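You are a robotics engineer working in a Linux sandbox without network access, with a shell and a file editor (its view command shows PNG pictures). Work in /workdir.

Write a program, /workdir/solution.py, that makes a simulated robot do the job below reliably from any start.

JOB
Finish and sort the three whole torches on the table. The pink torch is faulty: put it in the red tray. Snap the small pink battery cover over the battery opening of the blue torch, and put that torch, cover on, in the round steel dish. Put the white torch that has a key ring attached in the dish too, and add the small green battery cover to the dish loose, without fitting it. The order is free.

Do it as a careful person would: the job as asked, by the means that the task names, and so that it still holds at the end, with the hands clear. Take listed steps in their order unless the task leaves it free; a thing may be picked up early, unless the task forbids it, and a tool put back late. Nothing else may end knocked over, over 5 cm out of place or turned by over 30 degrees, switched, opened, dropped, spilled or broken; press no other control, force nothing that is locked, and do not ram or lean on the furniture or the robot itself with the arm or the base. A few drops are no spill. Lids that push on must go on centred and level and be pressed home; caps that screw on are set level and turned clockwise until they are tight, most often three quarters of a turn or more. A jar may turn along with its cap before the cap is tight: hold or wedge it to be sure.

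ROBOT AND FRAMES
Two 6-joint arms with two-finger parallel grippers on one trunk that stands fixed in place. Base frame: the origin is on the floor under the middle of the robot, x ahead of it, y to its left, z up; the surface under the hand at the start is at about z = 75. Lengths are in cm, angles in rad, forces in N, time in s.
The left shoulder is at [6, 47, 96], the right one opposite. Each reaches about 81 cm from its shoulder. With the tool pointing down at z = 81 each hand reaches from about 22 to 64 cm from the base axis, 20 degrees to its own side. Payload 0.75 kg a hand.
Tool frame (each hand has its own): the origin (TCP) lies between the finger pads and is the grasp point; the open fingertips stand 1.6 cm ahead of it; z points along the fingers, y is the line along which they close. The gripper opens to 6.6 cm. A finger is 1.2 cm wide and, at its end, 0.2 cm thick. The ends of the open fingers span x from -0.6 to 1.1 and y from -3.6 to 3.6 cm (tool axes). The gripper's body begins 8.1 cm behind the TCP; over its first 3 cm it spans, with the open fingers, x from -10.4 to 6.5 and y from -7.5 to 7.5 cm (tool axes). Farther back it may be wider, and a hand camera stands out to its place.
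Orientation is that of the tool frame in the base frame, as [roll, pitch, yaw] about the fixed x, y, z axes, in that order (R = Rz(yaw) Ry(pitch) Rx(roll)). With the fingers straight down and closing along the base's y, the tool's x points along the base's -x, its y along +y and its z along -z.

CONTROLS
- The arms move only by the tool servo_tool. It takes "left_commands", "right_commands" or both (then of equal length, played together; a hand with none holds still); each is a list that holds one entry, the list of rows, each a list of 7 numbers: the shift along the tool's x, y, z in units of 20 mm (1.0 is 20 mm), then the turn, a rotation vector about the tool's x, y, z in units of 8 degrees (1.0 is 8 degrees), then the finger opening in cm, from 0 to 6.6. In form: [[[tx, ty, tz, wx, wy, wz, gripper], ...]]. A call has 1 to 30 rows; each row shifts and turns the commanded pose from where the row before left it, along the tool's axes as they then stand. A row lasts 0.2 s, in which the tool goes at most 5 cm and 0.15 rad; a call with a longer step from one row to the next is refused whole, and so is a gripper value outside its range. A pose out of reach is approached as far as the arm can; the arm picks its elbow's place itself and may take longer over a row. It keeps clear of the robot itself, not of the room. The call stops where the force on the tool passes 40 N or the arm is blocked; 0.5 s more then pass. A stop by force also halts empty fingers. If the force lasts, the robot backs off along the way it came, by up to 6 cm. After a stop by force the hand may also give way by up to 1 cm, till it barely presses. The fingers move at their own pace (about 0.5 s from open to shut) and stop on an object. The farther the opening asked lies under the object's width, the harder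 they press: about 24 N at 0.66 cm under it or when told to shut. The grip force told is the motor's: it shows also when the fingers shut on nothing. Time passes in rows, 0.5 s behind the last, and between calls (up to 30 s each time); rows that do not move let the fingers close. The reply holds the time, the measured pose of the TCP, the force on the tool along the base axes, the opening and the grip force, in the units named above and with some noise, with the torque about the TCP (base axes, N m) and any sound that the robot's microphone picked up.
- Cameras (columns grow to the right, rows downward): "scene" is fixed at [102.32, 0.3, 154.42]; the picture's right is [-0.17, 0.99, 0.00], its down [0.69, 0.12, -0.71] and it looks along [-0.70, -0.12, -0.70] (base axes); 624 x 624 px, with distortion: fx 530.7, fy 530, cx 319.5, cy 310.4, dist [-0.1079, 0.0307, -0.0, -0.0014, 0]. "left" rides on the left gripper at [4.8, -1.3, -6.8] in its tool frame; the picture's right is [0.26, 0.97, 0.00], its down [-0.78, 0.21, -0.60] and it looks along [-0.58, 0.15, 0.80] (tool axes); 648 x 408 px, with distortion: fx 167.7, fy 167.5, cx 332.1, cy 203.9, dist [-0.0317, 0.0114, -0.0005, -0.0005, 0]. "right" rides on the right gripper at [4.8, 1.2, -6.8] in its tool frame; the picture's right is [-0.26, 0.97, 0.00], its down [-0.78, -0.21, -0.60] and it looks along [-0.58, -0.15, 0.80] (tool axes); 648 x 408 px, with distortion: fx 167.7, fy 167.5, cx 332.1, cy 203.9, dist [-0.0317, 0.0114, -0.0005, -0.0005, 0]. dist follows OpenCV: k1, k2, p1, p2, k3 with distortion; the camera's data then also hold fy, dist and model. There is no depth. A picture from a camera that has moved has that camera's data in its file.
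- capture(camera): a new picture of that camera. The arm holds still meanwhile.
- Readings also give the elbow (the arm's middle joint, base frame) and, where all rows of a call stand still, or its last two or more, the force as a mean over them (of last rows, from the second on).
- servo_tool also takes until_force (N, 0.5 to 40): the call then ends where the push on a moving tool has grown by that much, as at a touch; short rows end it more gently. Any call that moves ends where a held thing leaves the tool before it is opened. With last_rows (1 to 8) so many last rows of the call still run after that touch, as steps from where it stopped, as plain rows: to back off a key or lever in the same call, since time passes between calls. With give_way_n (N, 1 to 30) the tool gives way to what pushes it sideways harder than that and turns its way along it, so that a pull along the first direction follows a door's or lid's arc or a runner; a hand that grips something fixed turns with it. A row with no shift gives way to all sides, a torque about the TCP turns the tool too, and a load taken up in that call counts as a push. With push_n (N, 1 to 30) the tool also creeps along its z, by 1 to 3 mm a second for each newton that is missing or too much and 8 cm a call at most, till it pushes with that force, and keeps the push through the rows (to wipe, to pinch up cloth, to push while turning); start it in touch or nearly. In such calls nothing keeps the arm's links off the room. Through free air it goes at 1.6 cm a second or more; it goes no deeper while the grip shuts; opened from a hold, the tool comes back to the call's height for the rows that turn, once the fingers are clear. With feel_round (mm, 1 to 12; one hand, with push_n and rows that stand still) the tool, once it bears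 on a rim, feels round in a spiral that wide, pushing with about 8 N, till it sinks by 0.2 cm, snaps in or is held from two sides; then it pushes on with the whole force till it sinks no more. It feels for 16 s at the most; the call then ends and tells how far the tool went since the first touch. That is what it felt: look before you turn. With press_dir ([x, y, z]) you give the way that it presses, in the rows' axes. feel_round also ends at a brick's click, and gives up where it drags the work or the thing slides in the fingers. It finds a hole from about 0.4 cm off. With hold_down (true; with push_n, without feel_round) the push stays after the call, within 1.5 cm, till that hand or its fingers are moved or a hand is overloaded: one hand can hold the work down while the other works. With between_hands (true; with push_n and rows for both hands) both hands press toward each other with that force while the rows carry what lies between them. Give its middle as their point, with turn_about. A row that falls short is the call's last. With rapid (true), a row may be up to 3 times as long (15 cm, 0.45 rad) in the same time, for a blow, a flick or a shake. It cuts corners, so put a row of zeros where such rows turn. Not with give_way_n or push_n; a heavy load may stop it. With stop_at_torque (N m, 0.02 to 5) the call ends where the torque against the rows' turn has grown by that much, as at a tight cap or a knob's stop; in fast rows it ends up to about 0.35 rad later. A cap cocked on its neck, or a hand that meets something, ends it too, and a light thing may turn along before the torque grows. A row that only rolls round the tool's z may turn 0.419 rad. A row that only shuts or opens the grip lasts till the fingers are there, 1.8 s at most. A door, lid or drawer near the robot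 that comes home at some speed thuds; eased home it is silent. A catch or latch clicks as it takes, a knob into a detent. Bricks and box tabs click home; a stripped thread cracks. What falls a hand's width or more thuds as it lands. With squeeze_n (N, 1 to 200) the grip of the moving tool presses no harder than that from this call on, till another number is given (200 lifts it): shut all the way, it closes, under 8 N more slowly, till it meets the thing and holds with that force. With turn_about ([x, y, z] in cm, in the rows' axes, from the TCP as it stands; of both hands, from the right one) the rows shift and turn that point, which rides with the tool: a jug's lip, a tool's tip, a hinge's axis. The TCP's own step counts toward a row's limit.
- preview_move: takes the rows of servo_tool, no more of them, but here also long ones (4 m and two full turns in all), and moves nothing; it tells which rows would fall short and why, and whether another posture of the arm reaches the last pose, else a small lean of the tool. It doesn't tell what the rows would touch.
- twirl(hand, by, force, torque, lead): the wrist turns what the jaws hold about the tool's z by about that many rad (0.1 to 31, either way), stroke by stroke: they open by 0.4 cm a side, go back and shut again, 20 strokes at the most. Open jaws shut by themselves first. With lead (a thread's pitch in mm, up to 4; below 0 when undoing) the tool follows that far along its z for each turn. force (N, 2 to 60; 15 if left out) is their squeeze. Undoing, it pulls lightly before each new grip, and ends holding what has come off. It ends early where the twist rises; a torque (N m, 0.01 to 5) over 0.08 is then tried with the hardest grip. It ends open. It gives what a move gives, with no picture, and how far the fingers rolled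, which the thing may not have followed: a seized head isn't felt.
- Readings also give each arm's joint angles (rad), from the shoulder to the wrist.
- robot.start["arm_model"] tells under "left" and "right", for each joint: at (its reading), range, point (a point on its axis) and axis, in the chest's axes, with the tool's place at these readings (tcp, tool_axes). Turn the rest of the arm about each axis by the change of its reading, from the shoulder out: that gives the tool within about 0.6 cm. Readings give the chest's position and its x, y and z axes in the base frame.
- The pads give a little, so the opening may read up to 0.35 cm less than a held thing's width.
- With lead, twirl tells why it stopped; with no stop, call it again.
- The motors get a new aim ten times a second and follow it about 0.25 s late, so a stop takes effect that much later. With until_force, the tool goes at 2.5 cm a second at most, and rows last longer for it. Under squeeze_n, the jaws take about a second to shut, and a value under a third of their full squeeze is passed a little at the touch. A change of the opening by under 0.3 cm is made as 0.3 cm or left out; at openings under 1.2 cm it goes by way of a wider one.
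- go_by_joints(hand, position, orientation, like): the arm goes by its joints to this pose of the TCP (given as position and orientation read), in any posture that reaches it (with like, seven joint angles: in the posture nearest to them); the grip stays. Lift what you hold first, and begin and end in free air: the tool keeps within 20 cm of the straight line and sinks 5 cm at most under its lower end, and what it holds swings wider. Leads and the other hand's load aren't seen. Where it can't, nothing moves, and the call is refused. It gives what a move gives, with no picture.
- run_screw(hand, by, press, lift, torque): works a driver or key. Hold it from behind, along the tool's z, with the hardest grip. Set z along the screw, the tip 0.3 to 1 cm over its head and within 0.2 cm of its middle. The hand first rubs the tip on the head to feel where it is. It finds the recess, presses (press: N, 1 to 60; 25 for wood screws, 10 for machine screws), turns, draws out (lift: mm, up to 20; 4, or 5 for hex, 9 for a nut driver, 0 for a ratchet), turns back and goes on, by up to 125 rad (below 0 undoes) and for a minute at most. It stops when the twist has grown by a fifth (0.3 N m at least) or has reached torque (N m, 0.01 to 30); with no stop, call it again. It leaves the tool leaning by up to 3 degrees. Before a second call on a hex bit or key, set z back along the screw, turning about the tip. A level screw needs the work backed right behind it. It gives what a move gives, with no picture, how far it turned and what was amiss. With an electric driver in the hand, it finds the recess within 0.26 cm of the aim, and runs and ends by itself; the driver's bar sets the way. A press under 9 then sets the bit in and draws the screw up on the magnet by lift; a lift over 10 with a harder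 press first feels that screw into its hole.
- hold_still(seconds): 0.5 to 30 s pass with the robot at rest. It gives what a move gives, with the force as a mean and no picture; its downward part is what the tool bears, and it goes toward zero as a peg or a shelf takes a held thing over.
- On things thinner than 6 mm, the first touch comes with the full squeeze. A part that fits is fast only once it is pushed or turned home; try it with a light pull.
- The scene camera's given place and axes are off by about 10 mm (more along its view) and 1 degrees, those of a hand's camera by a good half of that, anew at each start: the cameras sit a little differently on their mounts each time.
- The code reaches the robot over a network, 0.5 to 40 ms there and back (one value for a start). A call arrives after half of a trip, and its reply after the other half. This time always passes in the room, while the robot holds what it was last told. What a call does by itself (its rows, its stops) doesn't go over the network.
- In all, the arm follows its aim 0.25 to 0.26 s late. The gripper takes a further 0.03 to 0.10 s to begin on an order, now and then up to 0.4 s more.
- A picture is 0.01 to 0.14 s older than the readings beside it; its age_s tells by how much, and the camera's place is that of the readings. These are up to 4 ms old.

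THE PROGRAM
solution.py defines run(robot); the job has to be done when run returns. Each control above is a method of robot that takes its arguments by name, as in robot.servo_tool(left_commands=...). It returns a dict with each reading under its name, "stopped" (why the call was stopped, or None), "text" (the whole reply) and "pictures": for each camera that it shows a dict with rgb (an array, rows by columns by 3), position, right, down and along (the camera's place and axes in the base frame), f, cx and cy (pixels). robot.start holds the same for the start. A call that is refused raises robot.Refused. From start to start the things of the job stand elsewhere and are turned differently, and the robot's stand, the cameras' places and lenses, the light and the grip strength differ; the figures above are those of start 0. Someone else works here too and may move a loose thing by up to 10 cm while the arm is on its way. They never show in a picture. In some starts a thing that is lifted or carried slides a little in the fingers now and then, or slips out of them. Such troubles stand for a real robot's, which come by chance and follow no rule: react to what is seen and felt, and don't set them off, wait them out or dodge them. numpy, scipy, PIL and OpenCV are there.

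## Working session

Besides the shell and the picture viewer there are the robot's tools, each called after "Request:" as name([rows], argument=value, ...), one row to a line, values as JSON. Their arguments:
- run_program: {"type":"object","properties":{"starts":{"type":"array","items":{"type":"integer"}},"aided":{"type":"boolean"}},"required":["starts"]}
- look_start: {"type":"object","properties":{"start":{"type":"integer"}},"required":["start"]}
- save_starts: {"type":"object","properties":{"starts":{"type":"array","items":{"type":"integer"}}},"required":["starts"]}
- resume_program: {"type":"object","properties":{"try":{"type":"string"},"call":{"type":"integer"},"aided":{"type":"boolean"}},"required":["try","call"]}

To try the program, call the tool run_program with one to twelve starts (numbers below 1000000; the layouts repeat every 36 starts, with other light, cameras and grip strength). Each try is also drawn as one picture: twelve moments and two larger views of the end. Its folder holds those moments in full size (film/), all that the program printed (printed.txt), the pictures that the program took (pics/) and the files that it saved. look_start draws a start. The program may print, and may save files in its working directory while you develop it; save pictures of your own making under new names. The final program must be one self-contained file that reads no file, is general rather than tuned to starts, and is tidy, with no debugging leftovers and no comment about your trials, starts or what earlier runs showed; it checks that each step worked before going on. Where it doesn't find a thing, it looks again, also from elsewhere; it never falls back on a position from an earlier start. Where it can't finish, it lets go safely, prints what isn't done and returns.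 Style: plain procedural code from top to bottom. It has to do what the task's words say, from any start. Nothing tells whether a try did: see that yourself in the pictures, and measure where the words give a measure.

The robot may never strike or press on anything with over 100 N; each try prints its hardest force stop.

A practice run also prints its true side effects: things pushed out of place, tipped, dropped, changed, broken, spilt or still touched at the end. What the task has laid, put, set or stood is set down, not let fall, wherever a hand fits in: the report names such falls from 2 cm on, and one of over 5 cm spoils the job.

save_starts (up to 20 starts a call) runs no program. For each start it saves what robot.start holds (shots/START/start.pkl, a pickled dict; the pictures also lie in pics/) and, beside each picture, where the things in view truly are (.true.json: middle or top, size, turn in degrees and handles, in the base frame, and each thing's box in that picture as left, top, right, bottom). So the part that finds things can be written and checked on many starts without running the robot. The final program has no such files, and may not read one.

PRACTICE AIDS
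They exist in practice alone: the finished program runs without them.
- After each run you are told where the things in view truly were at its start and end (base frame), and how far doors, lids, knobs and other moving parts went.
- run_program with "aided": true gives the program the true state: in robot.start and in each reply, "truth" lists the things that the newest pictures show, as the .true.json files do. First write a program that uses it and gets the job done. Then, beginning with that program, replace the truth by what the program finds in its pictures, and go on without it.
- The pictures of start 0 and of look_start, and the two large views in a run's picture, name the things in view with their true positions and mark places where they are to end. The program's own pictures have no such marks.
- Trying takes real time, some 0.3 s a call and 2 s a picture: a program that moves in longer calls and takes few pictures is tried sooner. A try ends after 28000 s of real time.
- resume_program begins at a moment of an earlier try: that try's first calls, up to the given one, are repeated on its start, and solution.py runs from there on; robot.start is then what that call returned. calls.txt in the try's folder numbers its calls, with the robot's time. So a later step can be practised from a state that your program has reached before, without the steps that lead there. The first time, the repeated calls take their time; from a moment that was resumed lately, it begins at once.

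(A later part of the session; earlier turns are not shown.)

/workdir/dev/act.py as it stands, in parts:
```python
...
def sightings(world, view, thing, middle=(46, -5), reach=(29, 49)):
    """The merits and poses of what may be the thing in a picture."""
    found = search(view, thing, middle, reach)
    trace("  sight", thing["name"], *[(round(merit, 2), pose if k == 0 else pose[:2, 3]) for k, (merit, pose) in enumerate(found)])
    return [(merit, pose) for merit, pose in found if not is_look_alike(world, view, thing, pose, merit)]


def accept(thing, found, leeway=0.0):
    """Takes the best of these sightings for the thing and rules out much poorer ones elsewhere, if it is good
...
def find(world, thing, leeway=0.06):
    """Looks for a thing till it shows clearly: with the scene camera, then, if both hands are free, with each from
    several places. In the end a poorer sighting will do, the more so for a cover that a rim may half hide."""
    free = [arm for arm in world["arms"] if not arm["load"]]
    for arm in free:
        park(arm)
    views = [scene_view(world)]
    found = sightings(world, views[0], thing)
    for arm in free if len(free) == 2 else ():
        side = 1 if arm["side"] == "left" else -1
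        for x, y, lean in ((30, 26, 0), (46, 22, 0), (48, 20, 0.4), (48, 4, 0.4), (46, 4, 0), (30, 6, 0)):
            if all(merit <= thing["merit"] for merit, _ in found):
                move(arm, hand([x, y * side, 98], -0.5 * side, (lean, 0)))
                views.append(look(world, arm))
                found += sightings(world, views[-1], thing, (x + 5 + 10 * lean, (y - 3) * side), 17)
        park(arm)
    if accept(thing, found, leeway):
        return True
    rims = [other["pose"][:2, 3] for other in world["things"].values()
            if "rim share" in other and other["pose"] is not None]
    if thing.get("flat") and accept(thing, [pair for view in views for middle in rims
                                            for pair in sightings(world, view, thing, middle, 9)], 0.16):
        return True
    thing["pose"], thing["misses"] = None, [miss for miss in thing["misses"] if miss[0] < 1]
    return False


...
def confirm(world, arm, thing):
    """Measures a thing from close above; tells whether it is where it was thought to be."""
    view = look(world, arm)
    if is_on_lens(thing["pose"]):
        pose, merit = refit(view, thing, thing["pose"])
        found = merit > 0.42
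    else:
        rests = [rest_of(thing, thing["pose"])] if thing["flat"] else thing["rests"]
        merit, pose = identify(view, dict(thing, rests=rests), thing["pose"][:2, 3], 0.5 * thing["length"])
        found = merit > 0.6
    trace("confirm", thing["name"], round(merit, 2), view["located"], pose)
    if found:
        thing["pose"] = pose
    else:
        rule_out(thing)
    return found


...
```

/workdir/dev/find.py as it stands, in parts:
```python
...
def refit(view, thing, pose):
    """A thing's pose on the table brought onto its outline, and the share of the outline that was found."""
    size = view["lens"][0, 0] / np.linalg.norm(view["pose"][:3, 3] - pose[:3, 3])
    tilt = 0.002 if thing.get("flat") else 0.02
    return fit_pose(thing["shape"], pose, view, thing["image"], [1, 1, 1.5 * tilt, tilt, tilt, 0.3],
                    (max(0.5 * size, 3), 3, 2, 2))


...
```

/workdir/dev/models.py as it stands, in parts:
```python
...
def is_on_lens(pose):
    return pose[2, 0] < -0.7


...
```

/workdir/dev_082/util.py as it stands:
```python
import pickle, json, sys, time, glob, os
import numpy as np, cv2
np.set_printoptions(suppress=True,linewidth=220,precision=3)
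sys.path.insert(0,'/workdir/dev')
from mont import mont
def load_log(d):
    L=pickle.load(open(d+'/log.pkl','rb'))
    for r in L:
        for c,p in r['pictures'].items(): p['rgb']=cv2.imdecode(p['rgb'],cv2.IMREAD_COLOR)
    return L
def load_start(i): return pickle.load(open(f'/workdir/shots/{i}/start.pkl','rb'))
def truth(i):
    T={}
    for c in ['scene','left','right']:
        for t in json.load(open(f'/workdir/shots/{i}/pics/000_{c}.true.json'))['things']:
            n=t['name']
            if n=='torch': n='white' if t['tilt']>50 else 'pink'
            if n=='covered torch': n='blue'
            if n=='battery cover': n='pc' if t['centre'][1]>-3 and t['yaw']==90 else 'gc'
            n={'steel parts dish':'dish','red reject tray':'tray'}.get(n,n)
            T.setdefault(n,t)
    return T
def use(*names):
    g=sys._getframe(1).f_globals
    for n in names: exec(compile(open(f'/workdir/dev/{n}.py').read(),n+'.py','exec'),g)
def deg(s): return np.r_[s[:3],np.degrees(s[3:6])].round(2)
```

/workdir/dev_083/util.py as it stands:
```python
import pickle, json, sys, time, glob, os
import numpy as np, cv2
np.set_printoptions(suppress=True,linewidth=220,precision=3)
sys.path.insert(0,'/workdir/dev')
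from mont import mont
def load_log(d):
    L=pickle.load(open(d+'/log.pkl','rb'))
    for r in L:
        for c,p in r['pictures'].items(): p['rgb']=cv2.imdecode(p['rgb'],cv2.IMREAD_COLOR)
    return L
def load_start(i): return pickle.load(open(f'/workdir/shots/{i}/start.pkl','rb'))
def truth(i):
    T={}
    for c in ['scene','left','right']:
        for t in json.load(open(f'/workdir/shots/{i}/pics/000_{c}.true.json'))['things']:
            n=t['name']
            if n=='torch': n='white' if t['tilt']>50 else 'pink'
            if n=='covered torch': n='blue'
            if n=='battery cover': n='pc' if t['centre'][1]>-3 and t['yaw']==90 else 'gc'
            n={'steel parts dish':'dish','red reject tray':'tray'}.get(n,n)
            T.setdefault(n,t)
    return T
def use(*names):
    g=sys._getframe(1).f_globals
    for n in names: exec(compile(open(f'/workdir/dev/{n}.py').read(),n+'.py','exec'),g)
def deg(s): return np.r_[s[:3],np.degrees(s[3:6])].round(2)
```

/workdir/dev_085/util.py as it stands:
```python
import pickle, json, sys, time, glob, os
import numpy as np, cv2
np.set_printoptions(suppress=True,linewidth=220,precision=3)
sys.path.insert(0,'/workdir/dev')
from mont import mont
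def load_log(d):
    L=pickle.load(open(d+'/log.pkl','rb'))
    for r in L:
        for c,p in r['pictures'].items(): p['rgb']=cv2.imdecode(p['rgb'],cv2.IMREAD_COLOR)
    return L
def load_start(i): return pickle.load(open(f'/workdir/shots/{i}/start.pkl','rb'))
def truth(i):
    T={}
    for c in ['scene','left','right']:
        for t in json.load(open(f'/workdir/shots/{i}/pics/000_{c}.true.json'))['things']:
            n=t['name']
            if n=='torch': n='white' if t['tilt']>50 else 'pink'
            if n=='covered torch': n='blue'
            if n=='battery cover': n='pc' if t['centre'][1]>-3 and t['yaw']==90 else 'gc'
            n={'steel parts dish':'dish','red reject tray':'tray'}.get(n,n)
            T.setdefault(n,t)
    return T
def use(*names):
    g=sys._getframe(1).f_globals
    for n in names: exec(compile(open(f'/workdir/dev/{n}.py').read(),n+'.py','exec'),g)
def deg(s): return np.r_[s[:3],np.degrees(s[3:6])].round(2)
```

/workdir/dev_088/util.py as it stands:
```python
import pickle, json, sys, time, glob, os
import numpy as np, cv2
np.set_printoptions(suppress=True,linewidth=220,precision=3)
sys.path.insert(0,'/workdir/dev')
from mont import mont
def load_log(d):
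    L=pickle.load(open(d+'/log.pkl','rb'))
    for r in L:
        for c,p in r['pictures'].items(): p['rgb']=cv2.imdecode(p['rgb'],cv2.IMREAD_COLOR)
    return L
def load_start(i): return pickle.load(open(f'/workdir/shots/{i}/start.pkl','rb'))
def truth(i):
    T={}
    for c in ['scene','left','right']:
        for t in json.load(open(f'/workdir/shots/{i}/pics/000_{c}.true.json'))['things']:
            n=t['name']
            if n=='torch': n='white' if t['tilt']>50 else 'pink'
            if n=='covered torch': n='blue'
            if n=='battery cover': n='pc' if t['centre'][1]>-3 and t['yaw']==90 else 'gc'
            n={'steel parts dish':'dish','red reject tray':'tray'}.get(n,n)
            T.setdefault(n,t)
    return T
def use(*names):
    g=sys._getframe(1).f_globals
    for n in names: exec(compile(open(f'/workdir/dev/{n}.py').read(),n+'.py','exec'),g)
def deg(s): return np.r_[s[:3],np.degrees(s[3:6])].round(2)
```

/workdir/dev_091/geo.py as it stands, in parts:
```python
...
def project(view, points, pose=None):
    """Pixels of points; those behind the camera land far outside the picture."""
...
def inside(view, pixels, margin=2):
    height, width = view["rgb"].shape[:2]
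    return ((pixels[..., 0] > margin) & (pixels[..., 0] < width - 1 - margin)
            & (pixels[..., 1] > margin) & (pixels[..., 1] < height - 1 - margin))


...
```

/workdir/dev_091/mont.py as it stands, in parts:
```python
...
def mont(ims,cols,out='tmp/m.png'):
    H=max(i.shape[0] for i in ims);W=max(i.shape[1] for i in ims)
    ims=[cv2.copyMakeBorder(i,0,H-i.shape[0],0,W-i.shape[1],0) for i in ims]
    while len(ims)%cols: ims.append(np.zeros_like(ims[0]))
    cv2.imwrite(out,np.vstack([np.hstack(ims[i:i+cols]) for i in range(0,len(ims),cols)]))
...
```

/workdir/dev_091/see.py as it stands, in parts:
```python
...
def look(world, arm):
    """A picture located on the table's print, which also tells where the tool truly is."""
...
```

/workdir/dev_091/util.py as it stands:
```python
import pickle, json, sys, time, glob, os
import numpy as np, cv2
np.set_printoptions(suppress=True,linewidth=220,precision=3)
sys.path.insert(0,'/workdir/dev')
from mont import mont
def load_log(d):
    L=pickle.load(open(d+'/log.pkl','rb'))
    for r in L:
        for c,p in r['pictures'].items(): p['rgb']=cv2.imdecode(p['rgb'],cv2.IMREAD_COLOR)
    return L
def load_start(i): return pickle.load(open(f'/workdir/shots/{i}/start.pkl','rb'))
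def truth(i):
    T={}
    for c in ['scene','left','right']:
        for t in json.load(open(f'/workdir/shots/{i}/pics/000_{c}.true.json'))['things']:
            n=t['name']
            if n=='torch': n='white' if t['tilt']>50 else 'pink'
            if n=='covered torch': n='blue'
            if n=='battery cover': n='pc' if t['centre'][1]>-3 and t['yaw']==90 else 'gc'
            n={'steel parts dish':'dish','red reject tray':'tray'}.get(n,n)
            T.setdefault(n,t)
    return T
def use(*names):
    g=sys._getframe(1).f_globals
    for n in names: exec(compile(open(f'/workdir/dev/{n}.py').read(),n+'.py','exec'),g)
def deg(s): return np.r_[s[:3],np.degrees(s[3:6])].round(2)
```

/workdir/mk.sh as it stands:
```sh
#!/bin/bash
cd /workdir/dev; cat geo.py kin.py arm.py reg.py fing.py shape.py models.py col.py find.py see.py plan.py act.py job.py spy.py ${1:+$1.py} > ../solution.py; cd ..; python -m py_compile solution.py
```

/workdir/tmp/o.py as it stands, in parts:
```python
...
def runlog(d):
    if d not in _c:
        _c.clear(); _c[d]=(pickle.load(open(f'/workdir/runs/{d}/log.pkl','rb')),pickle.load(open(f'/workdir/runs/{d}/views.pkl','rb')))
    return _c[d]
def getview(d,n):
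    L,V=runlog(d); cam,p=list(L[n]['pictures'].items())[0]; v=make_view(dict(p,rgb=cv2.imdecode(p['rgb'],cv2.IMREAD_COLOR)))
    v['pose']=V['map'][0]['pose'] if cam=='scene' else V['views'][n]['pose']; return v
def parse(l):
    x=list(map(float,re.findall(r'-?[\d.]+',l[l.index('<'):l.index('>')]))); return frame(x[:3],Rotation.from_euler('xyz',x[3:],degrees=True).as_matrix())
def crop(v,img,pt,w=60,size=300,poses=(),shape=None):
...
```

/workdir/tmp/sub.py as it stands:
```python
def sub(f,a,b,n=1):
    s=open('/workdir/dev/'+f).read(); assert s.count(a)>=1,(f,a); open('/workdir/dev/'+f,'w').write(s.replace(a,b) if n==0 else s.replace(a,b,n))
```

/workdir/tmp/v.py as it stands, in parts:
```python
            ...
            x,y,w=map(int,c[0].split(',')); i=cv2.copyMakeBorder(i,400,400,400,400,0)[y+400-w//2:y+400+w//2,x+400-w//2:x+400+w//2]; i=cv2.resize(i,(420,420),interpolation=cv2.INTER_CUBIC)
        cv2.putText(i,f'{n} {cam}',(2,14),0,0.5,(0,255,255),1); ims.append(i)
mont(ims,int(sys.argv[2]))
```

```bash
cd /workdir; cat > tmp/ed.py <<'E'
from sub import sub
sub('act.py','''    view = look(world, arm)
    if is_on_lens(thing["pose"]):
        pose, merit = refit(view, thing, thing["pose"])
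        found = merit > 0.42
    else:
        rests''','''    view, found = look(world, arm), False
    if is_on_lens(thing["pose"]):
        pose, merit = refit(view, thing, thing["pose"])
        found = merit > 0.42
    if not found:
        rests''')
sub('act.py','''    if thing.get("flat") and accept(thing, [pair for view in views for middle in rims
                                            for pair in sightings(world, view, thing, middle, 9)], 0.16):
        return True
''','''    if "flat" in thing:
        found = [pair for view in views for middle in rims for pair in sightings(world, view, thing, middle, 9)]
        if accept(thing, found, 0.16 if thing["flat"] else leeway):
            return True
''')
sub('act.py','''    several places. In the end a poorer sighting will do, the more so for a cover that a rim may half hide."""''',
'''    several places, and last round the vessels. In the end a poorer sighting will do, the more so for a cover that
    a rim may half hide."""''')
E
cd tmp && python ed.py && cd .. && W=200 tmp/t.sh 091_start2045 26 60 | head -40; ls runs/091_start2045/film; python tmp/v.py 091_start2045 2 275 50
```

```text
26 map 7
27   sight dish 0.83 <[ 48.28 -26.54  75.  ] [ -1.   0. -14.]>
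27   sight pink torch 0.84 <[40.41  2.96 76.2 ] [ 97.  -0. 131.]>
27   sight white torch 0.85 <[ 60.38 -33.06  76.2 ] [-97.   0. -68.]> 0.56 [ 49.7  -25.98]
27   sight blue torch 0.73 <[ 21.49 -18.8   76.2 ] [-97.   0. 170.]>
27   sight pink cover 0.93 <[30.39 -0.33 75.  ] [-0. -0. 90.]> 0.57 [ 60.67 -55.6 ]
27   sight green cover 0.91 <[ 31.57 -17.09  75.  ] [-0. -0.  7.]>
30   sight tray 0.89 <[31.66 27.28 74.99] [ -0.  -0. 166.]>
31 reach pink torch 0.4 0.4
34 confirm pink torch 0.83 [234] <[40.92  3.44 76.49] [ -0.   7. 140.]>
34 pick left pink torch (0, 0, 0, 2.4) 2.6
44  shut 2.44 2.6 [-0.24  0.   -0.32 -0.   -0.3   0.  ]
44 put in pink torch <[29.8  29.14 77.5 ] [180.   0. 135.]>
00_0s.png
01_35s.png
02_67s.png
03_102s.png
04_129s.png
05_158s.png
06_190s.png
07_239s.png
08_297s.png
09_376s.png
10_473s.png
11_541s.png
```

View /workdir/runs/091_start2045/film.png

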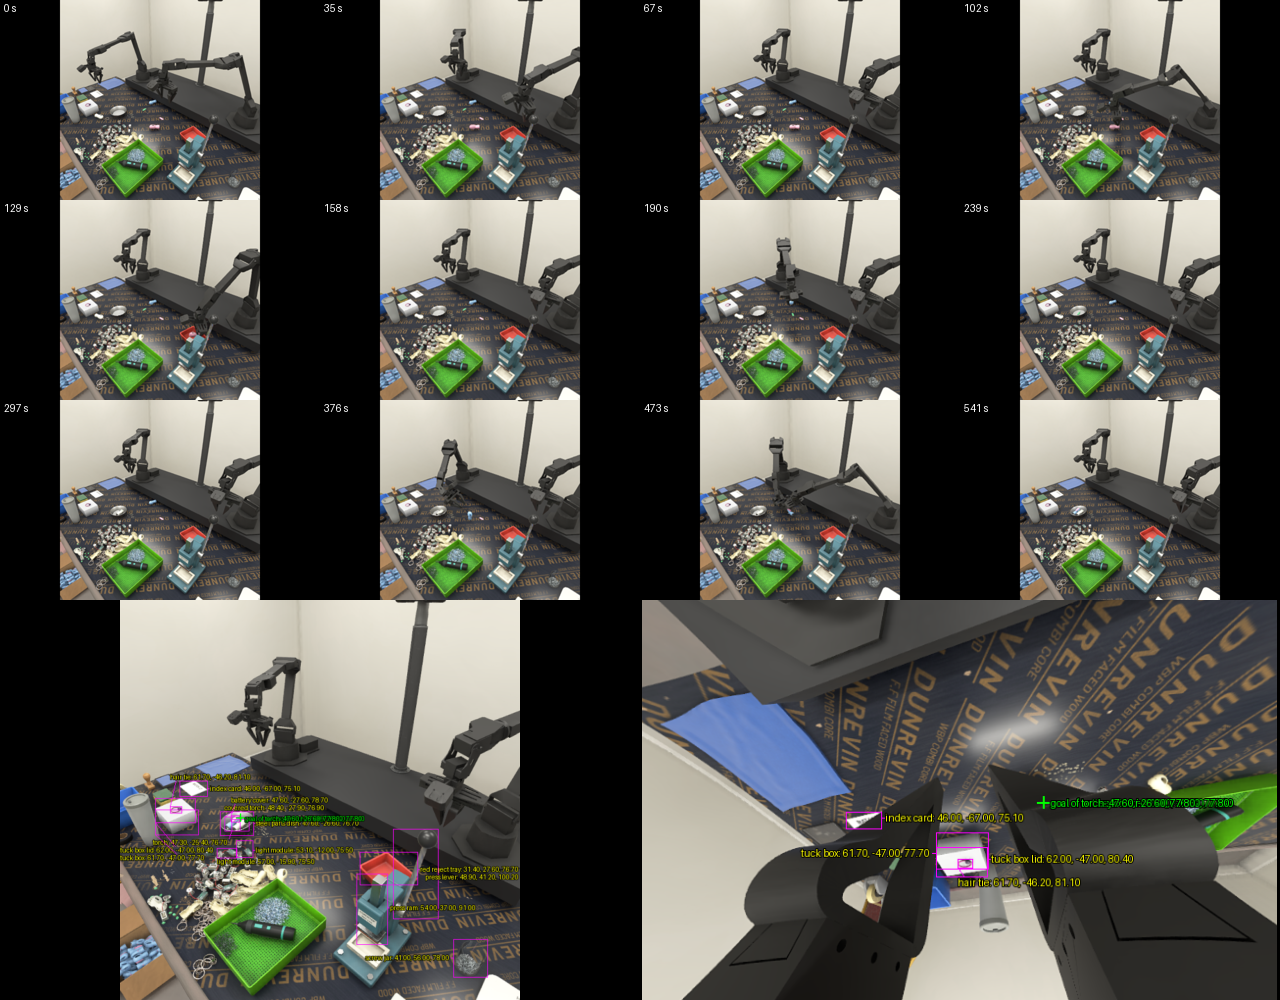

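```bash
cd /workdir; awk '$1>=44 && $1<=64' runs/091_start2045/trace.txt | cut -c1-200; cat > tmp/a1.py <<'E'
import sys; sys.path.insert(0,'tmp')
from o import *
d='091_start2045'
L,V=runlog(d)
ims=[]
for n,r in enumerate(L):
    if r['tag']=='capture' and n>44:
        cam=list(r['pictures'])[0]
        if cam=='scene' and len(ims)<3 or cam=='left' and n in V['views']:
            v=getview(d,n); p=project(v,np.array([31.6,27.3,76.]))
            if inside(v,p[None])[0]:
                o=crop(v,v['rgb'],[31.6,27.3,76],120 if cam=='scene' else 240,300); cv2.putText(o,f'{n} {cam}',(2,14),0,0.5,(0,255,255),1); ims.append(o)
print(len(ims)); mont(ims[:12],4)
E
python tmp/a1.py
```

```text
44  shut 2.44 2.6 [-0.24  0.   -0.32 -0.   -0.3   0.  ]
44 put in pink torch <[29.8  29.14 77.5 ] [180.   0. 135.]>
47   stands tray 0.61 [ 0.07 -0.03]
50  down 2.7 [-0.07  0.02  0.07 -0.1  -0.    0.3 ] [-3.6  2.5 -2.1] 2.42
51  down 2.1 [-0.01  0.09  0.05 -0.   -0.4  -0.4 ] [-0.8  0.3 -4.2] 2.42
52  down 1.5 [-0.18  0.04 -0.05 -0.1   0.1   0.4 ] [ 5.2 -3.2  0. ] 2.42
53  down 1.0 [-0.12  0.15  0.04  0.2   0.   -0.4 ] [ 4.8 -3.  -4.3] 2.42
54  down 0.5 [-0.04  0.09 -0.04 -0.1   0.3   0.4 ] [ 3.7 -0.8 -1.7] 2.42
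55  down 0 [ 0.17  0.09 -0.02  0.2  -0.1   0.2 ] [ 0.3 -2.2 -1.8] 2.42
59   changed dish 0.0
59   changed tray 0.0
59   sight pink torch
59   changed white torch 0.0
59   changed blue torch 0.0
59   changed pink cover 0.0
59   changed green cover 0.0
59   changed tray 0.0
60   sight pink torch
62   sight pink torch 0.85 <[32.56 29.12 76.19] [ 98.   0. 153.]>
63 SORTED pink torch True True
63 reach green cover 0.4 0.4
5
```

View /workdir/tmp/m.png

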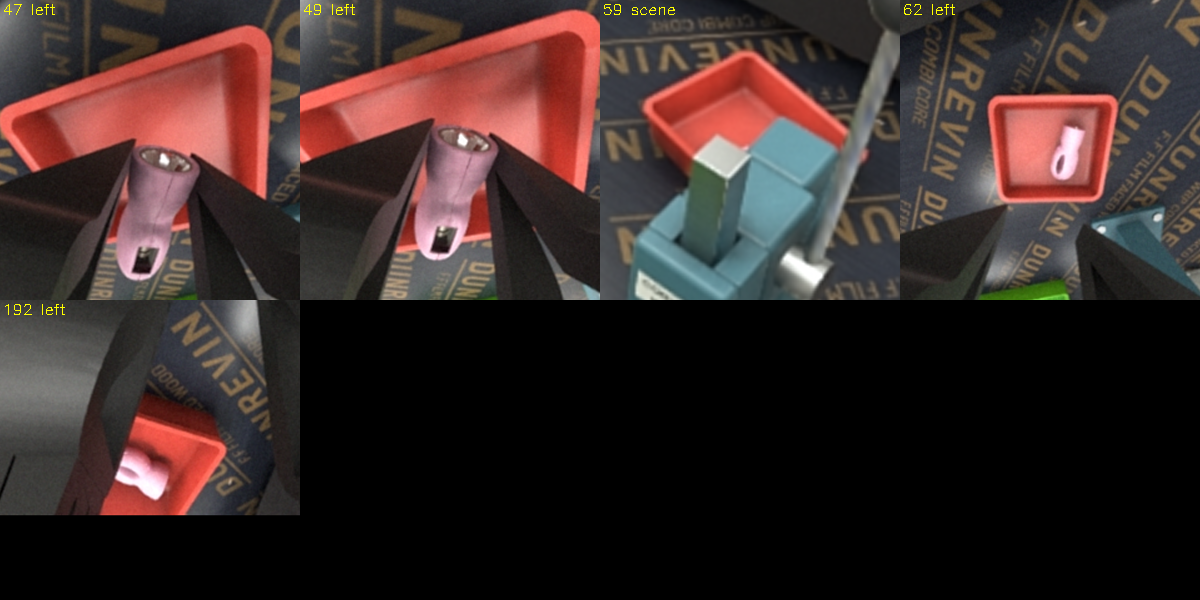

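```bash
cd /workdir; ./mk.sh; python -c "import ast;ast.parse(open('solution.py').read())"; cp -r dev dev_092
```

```text
(no output)
```

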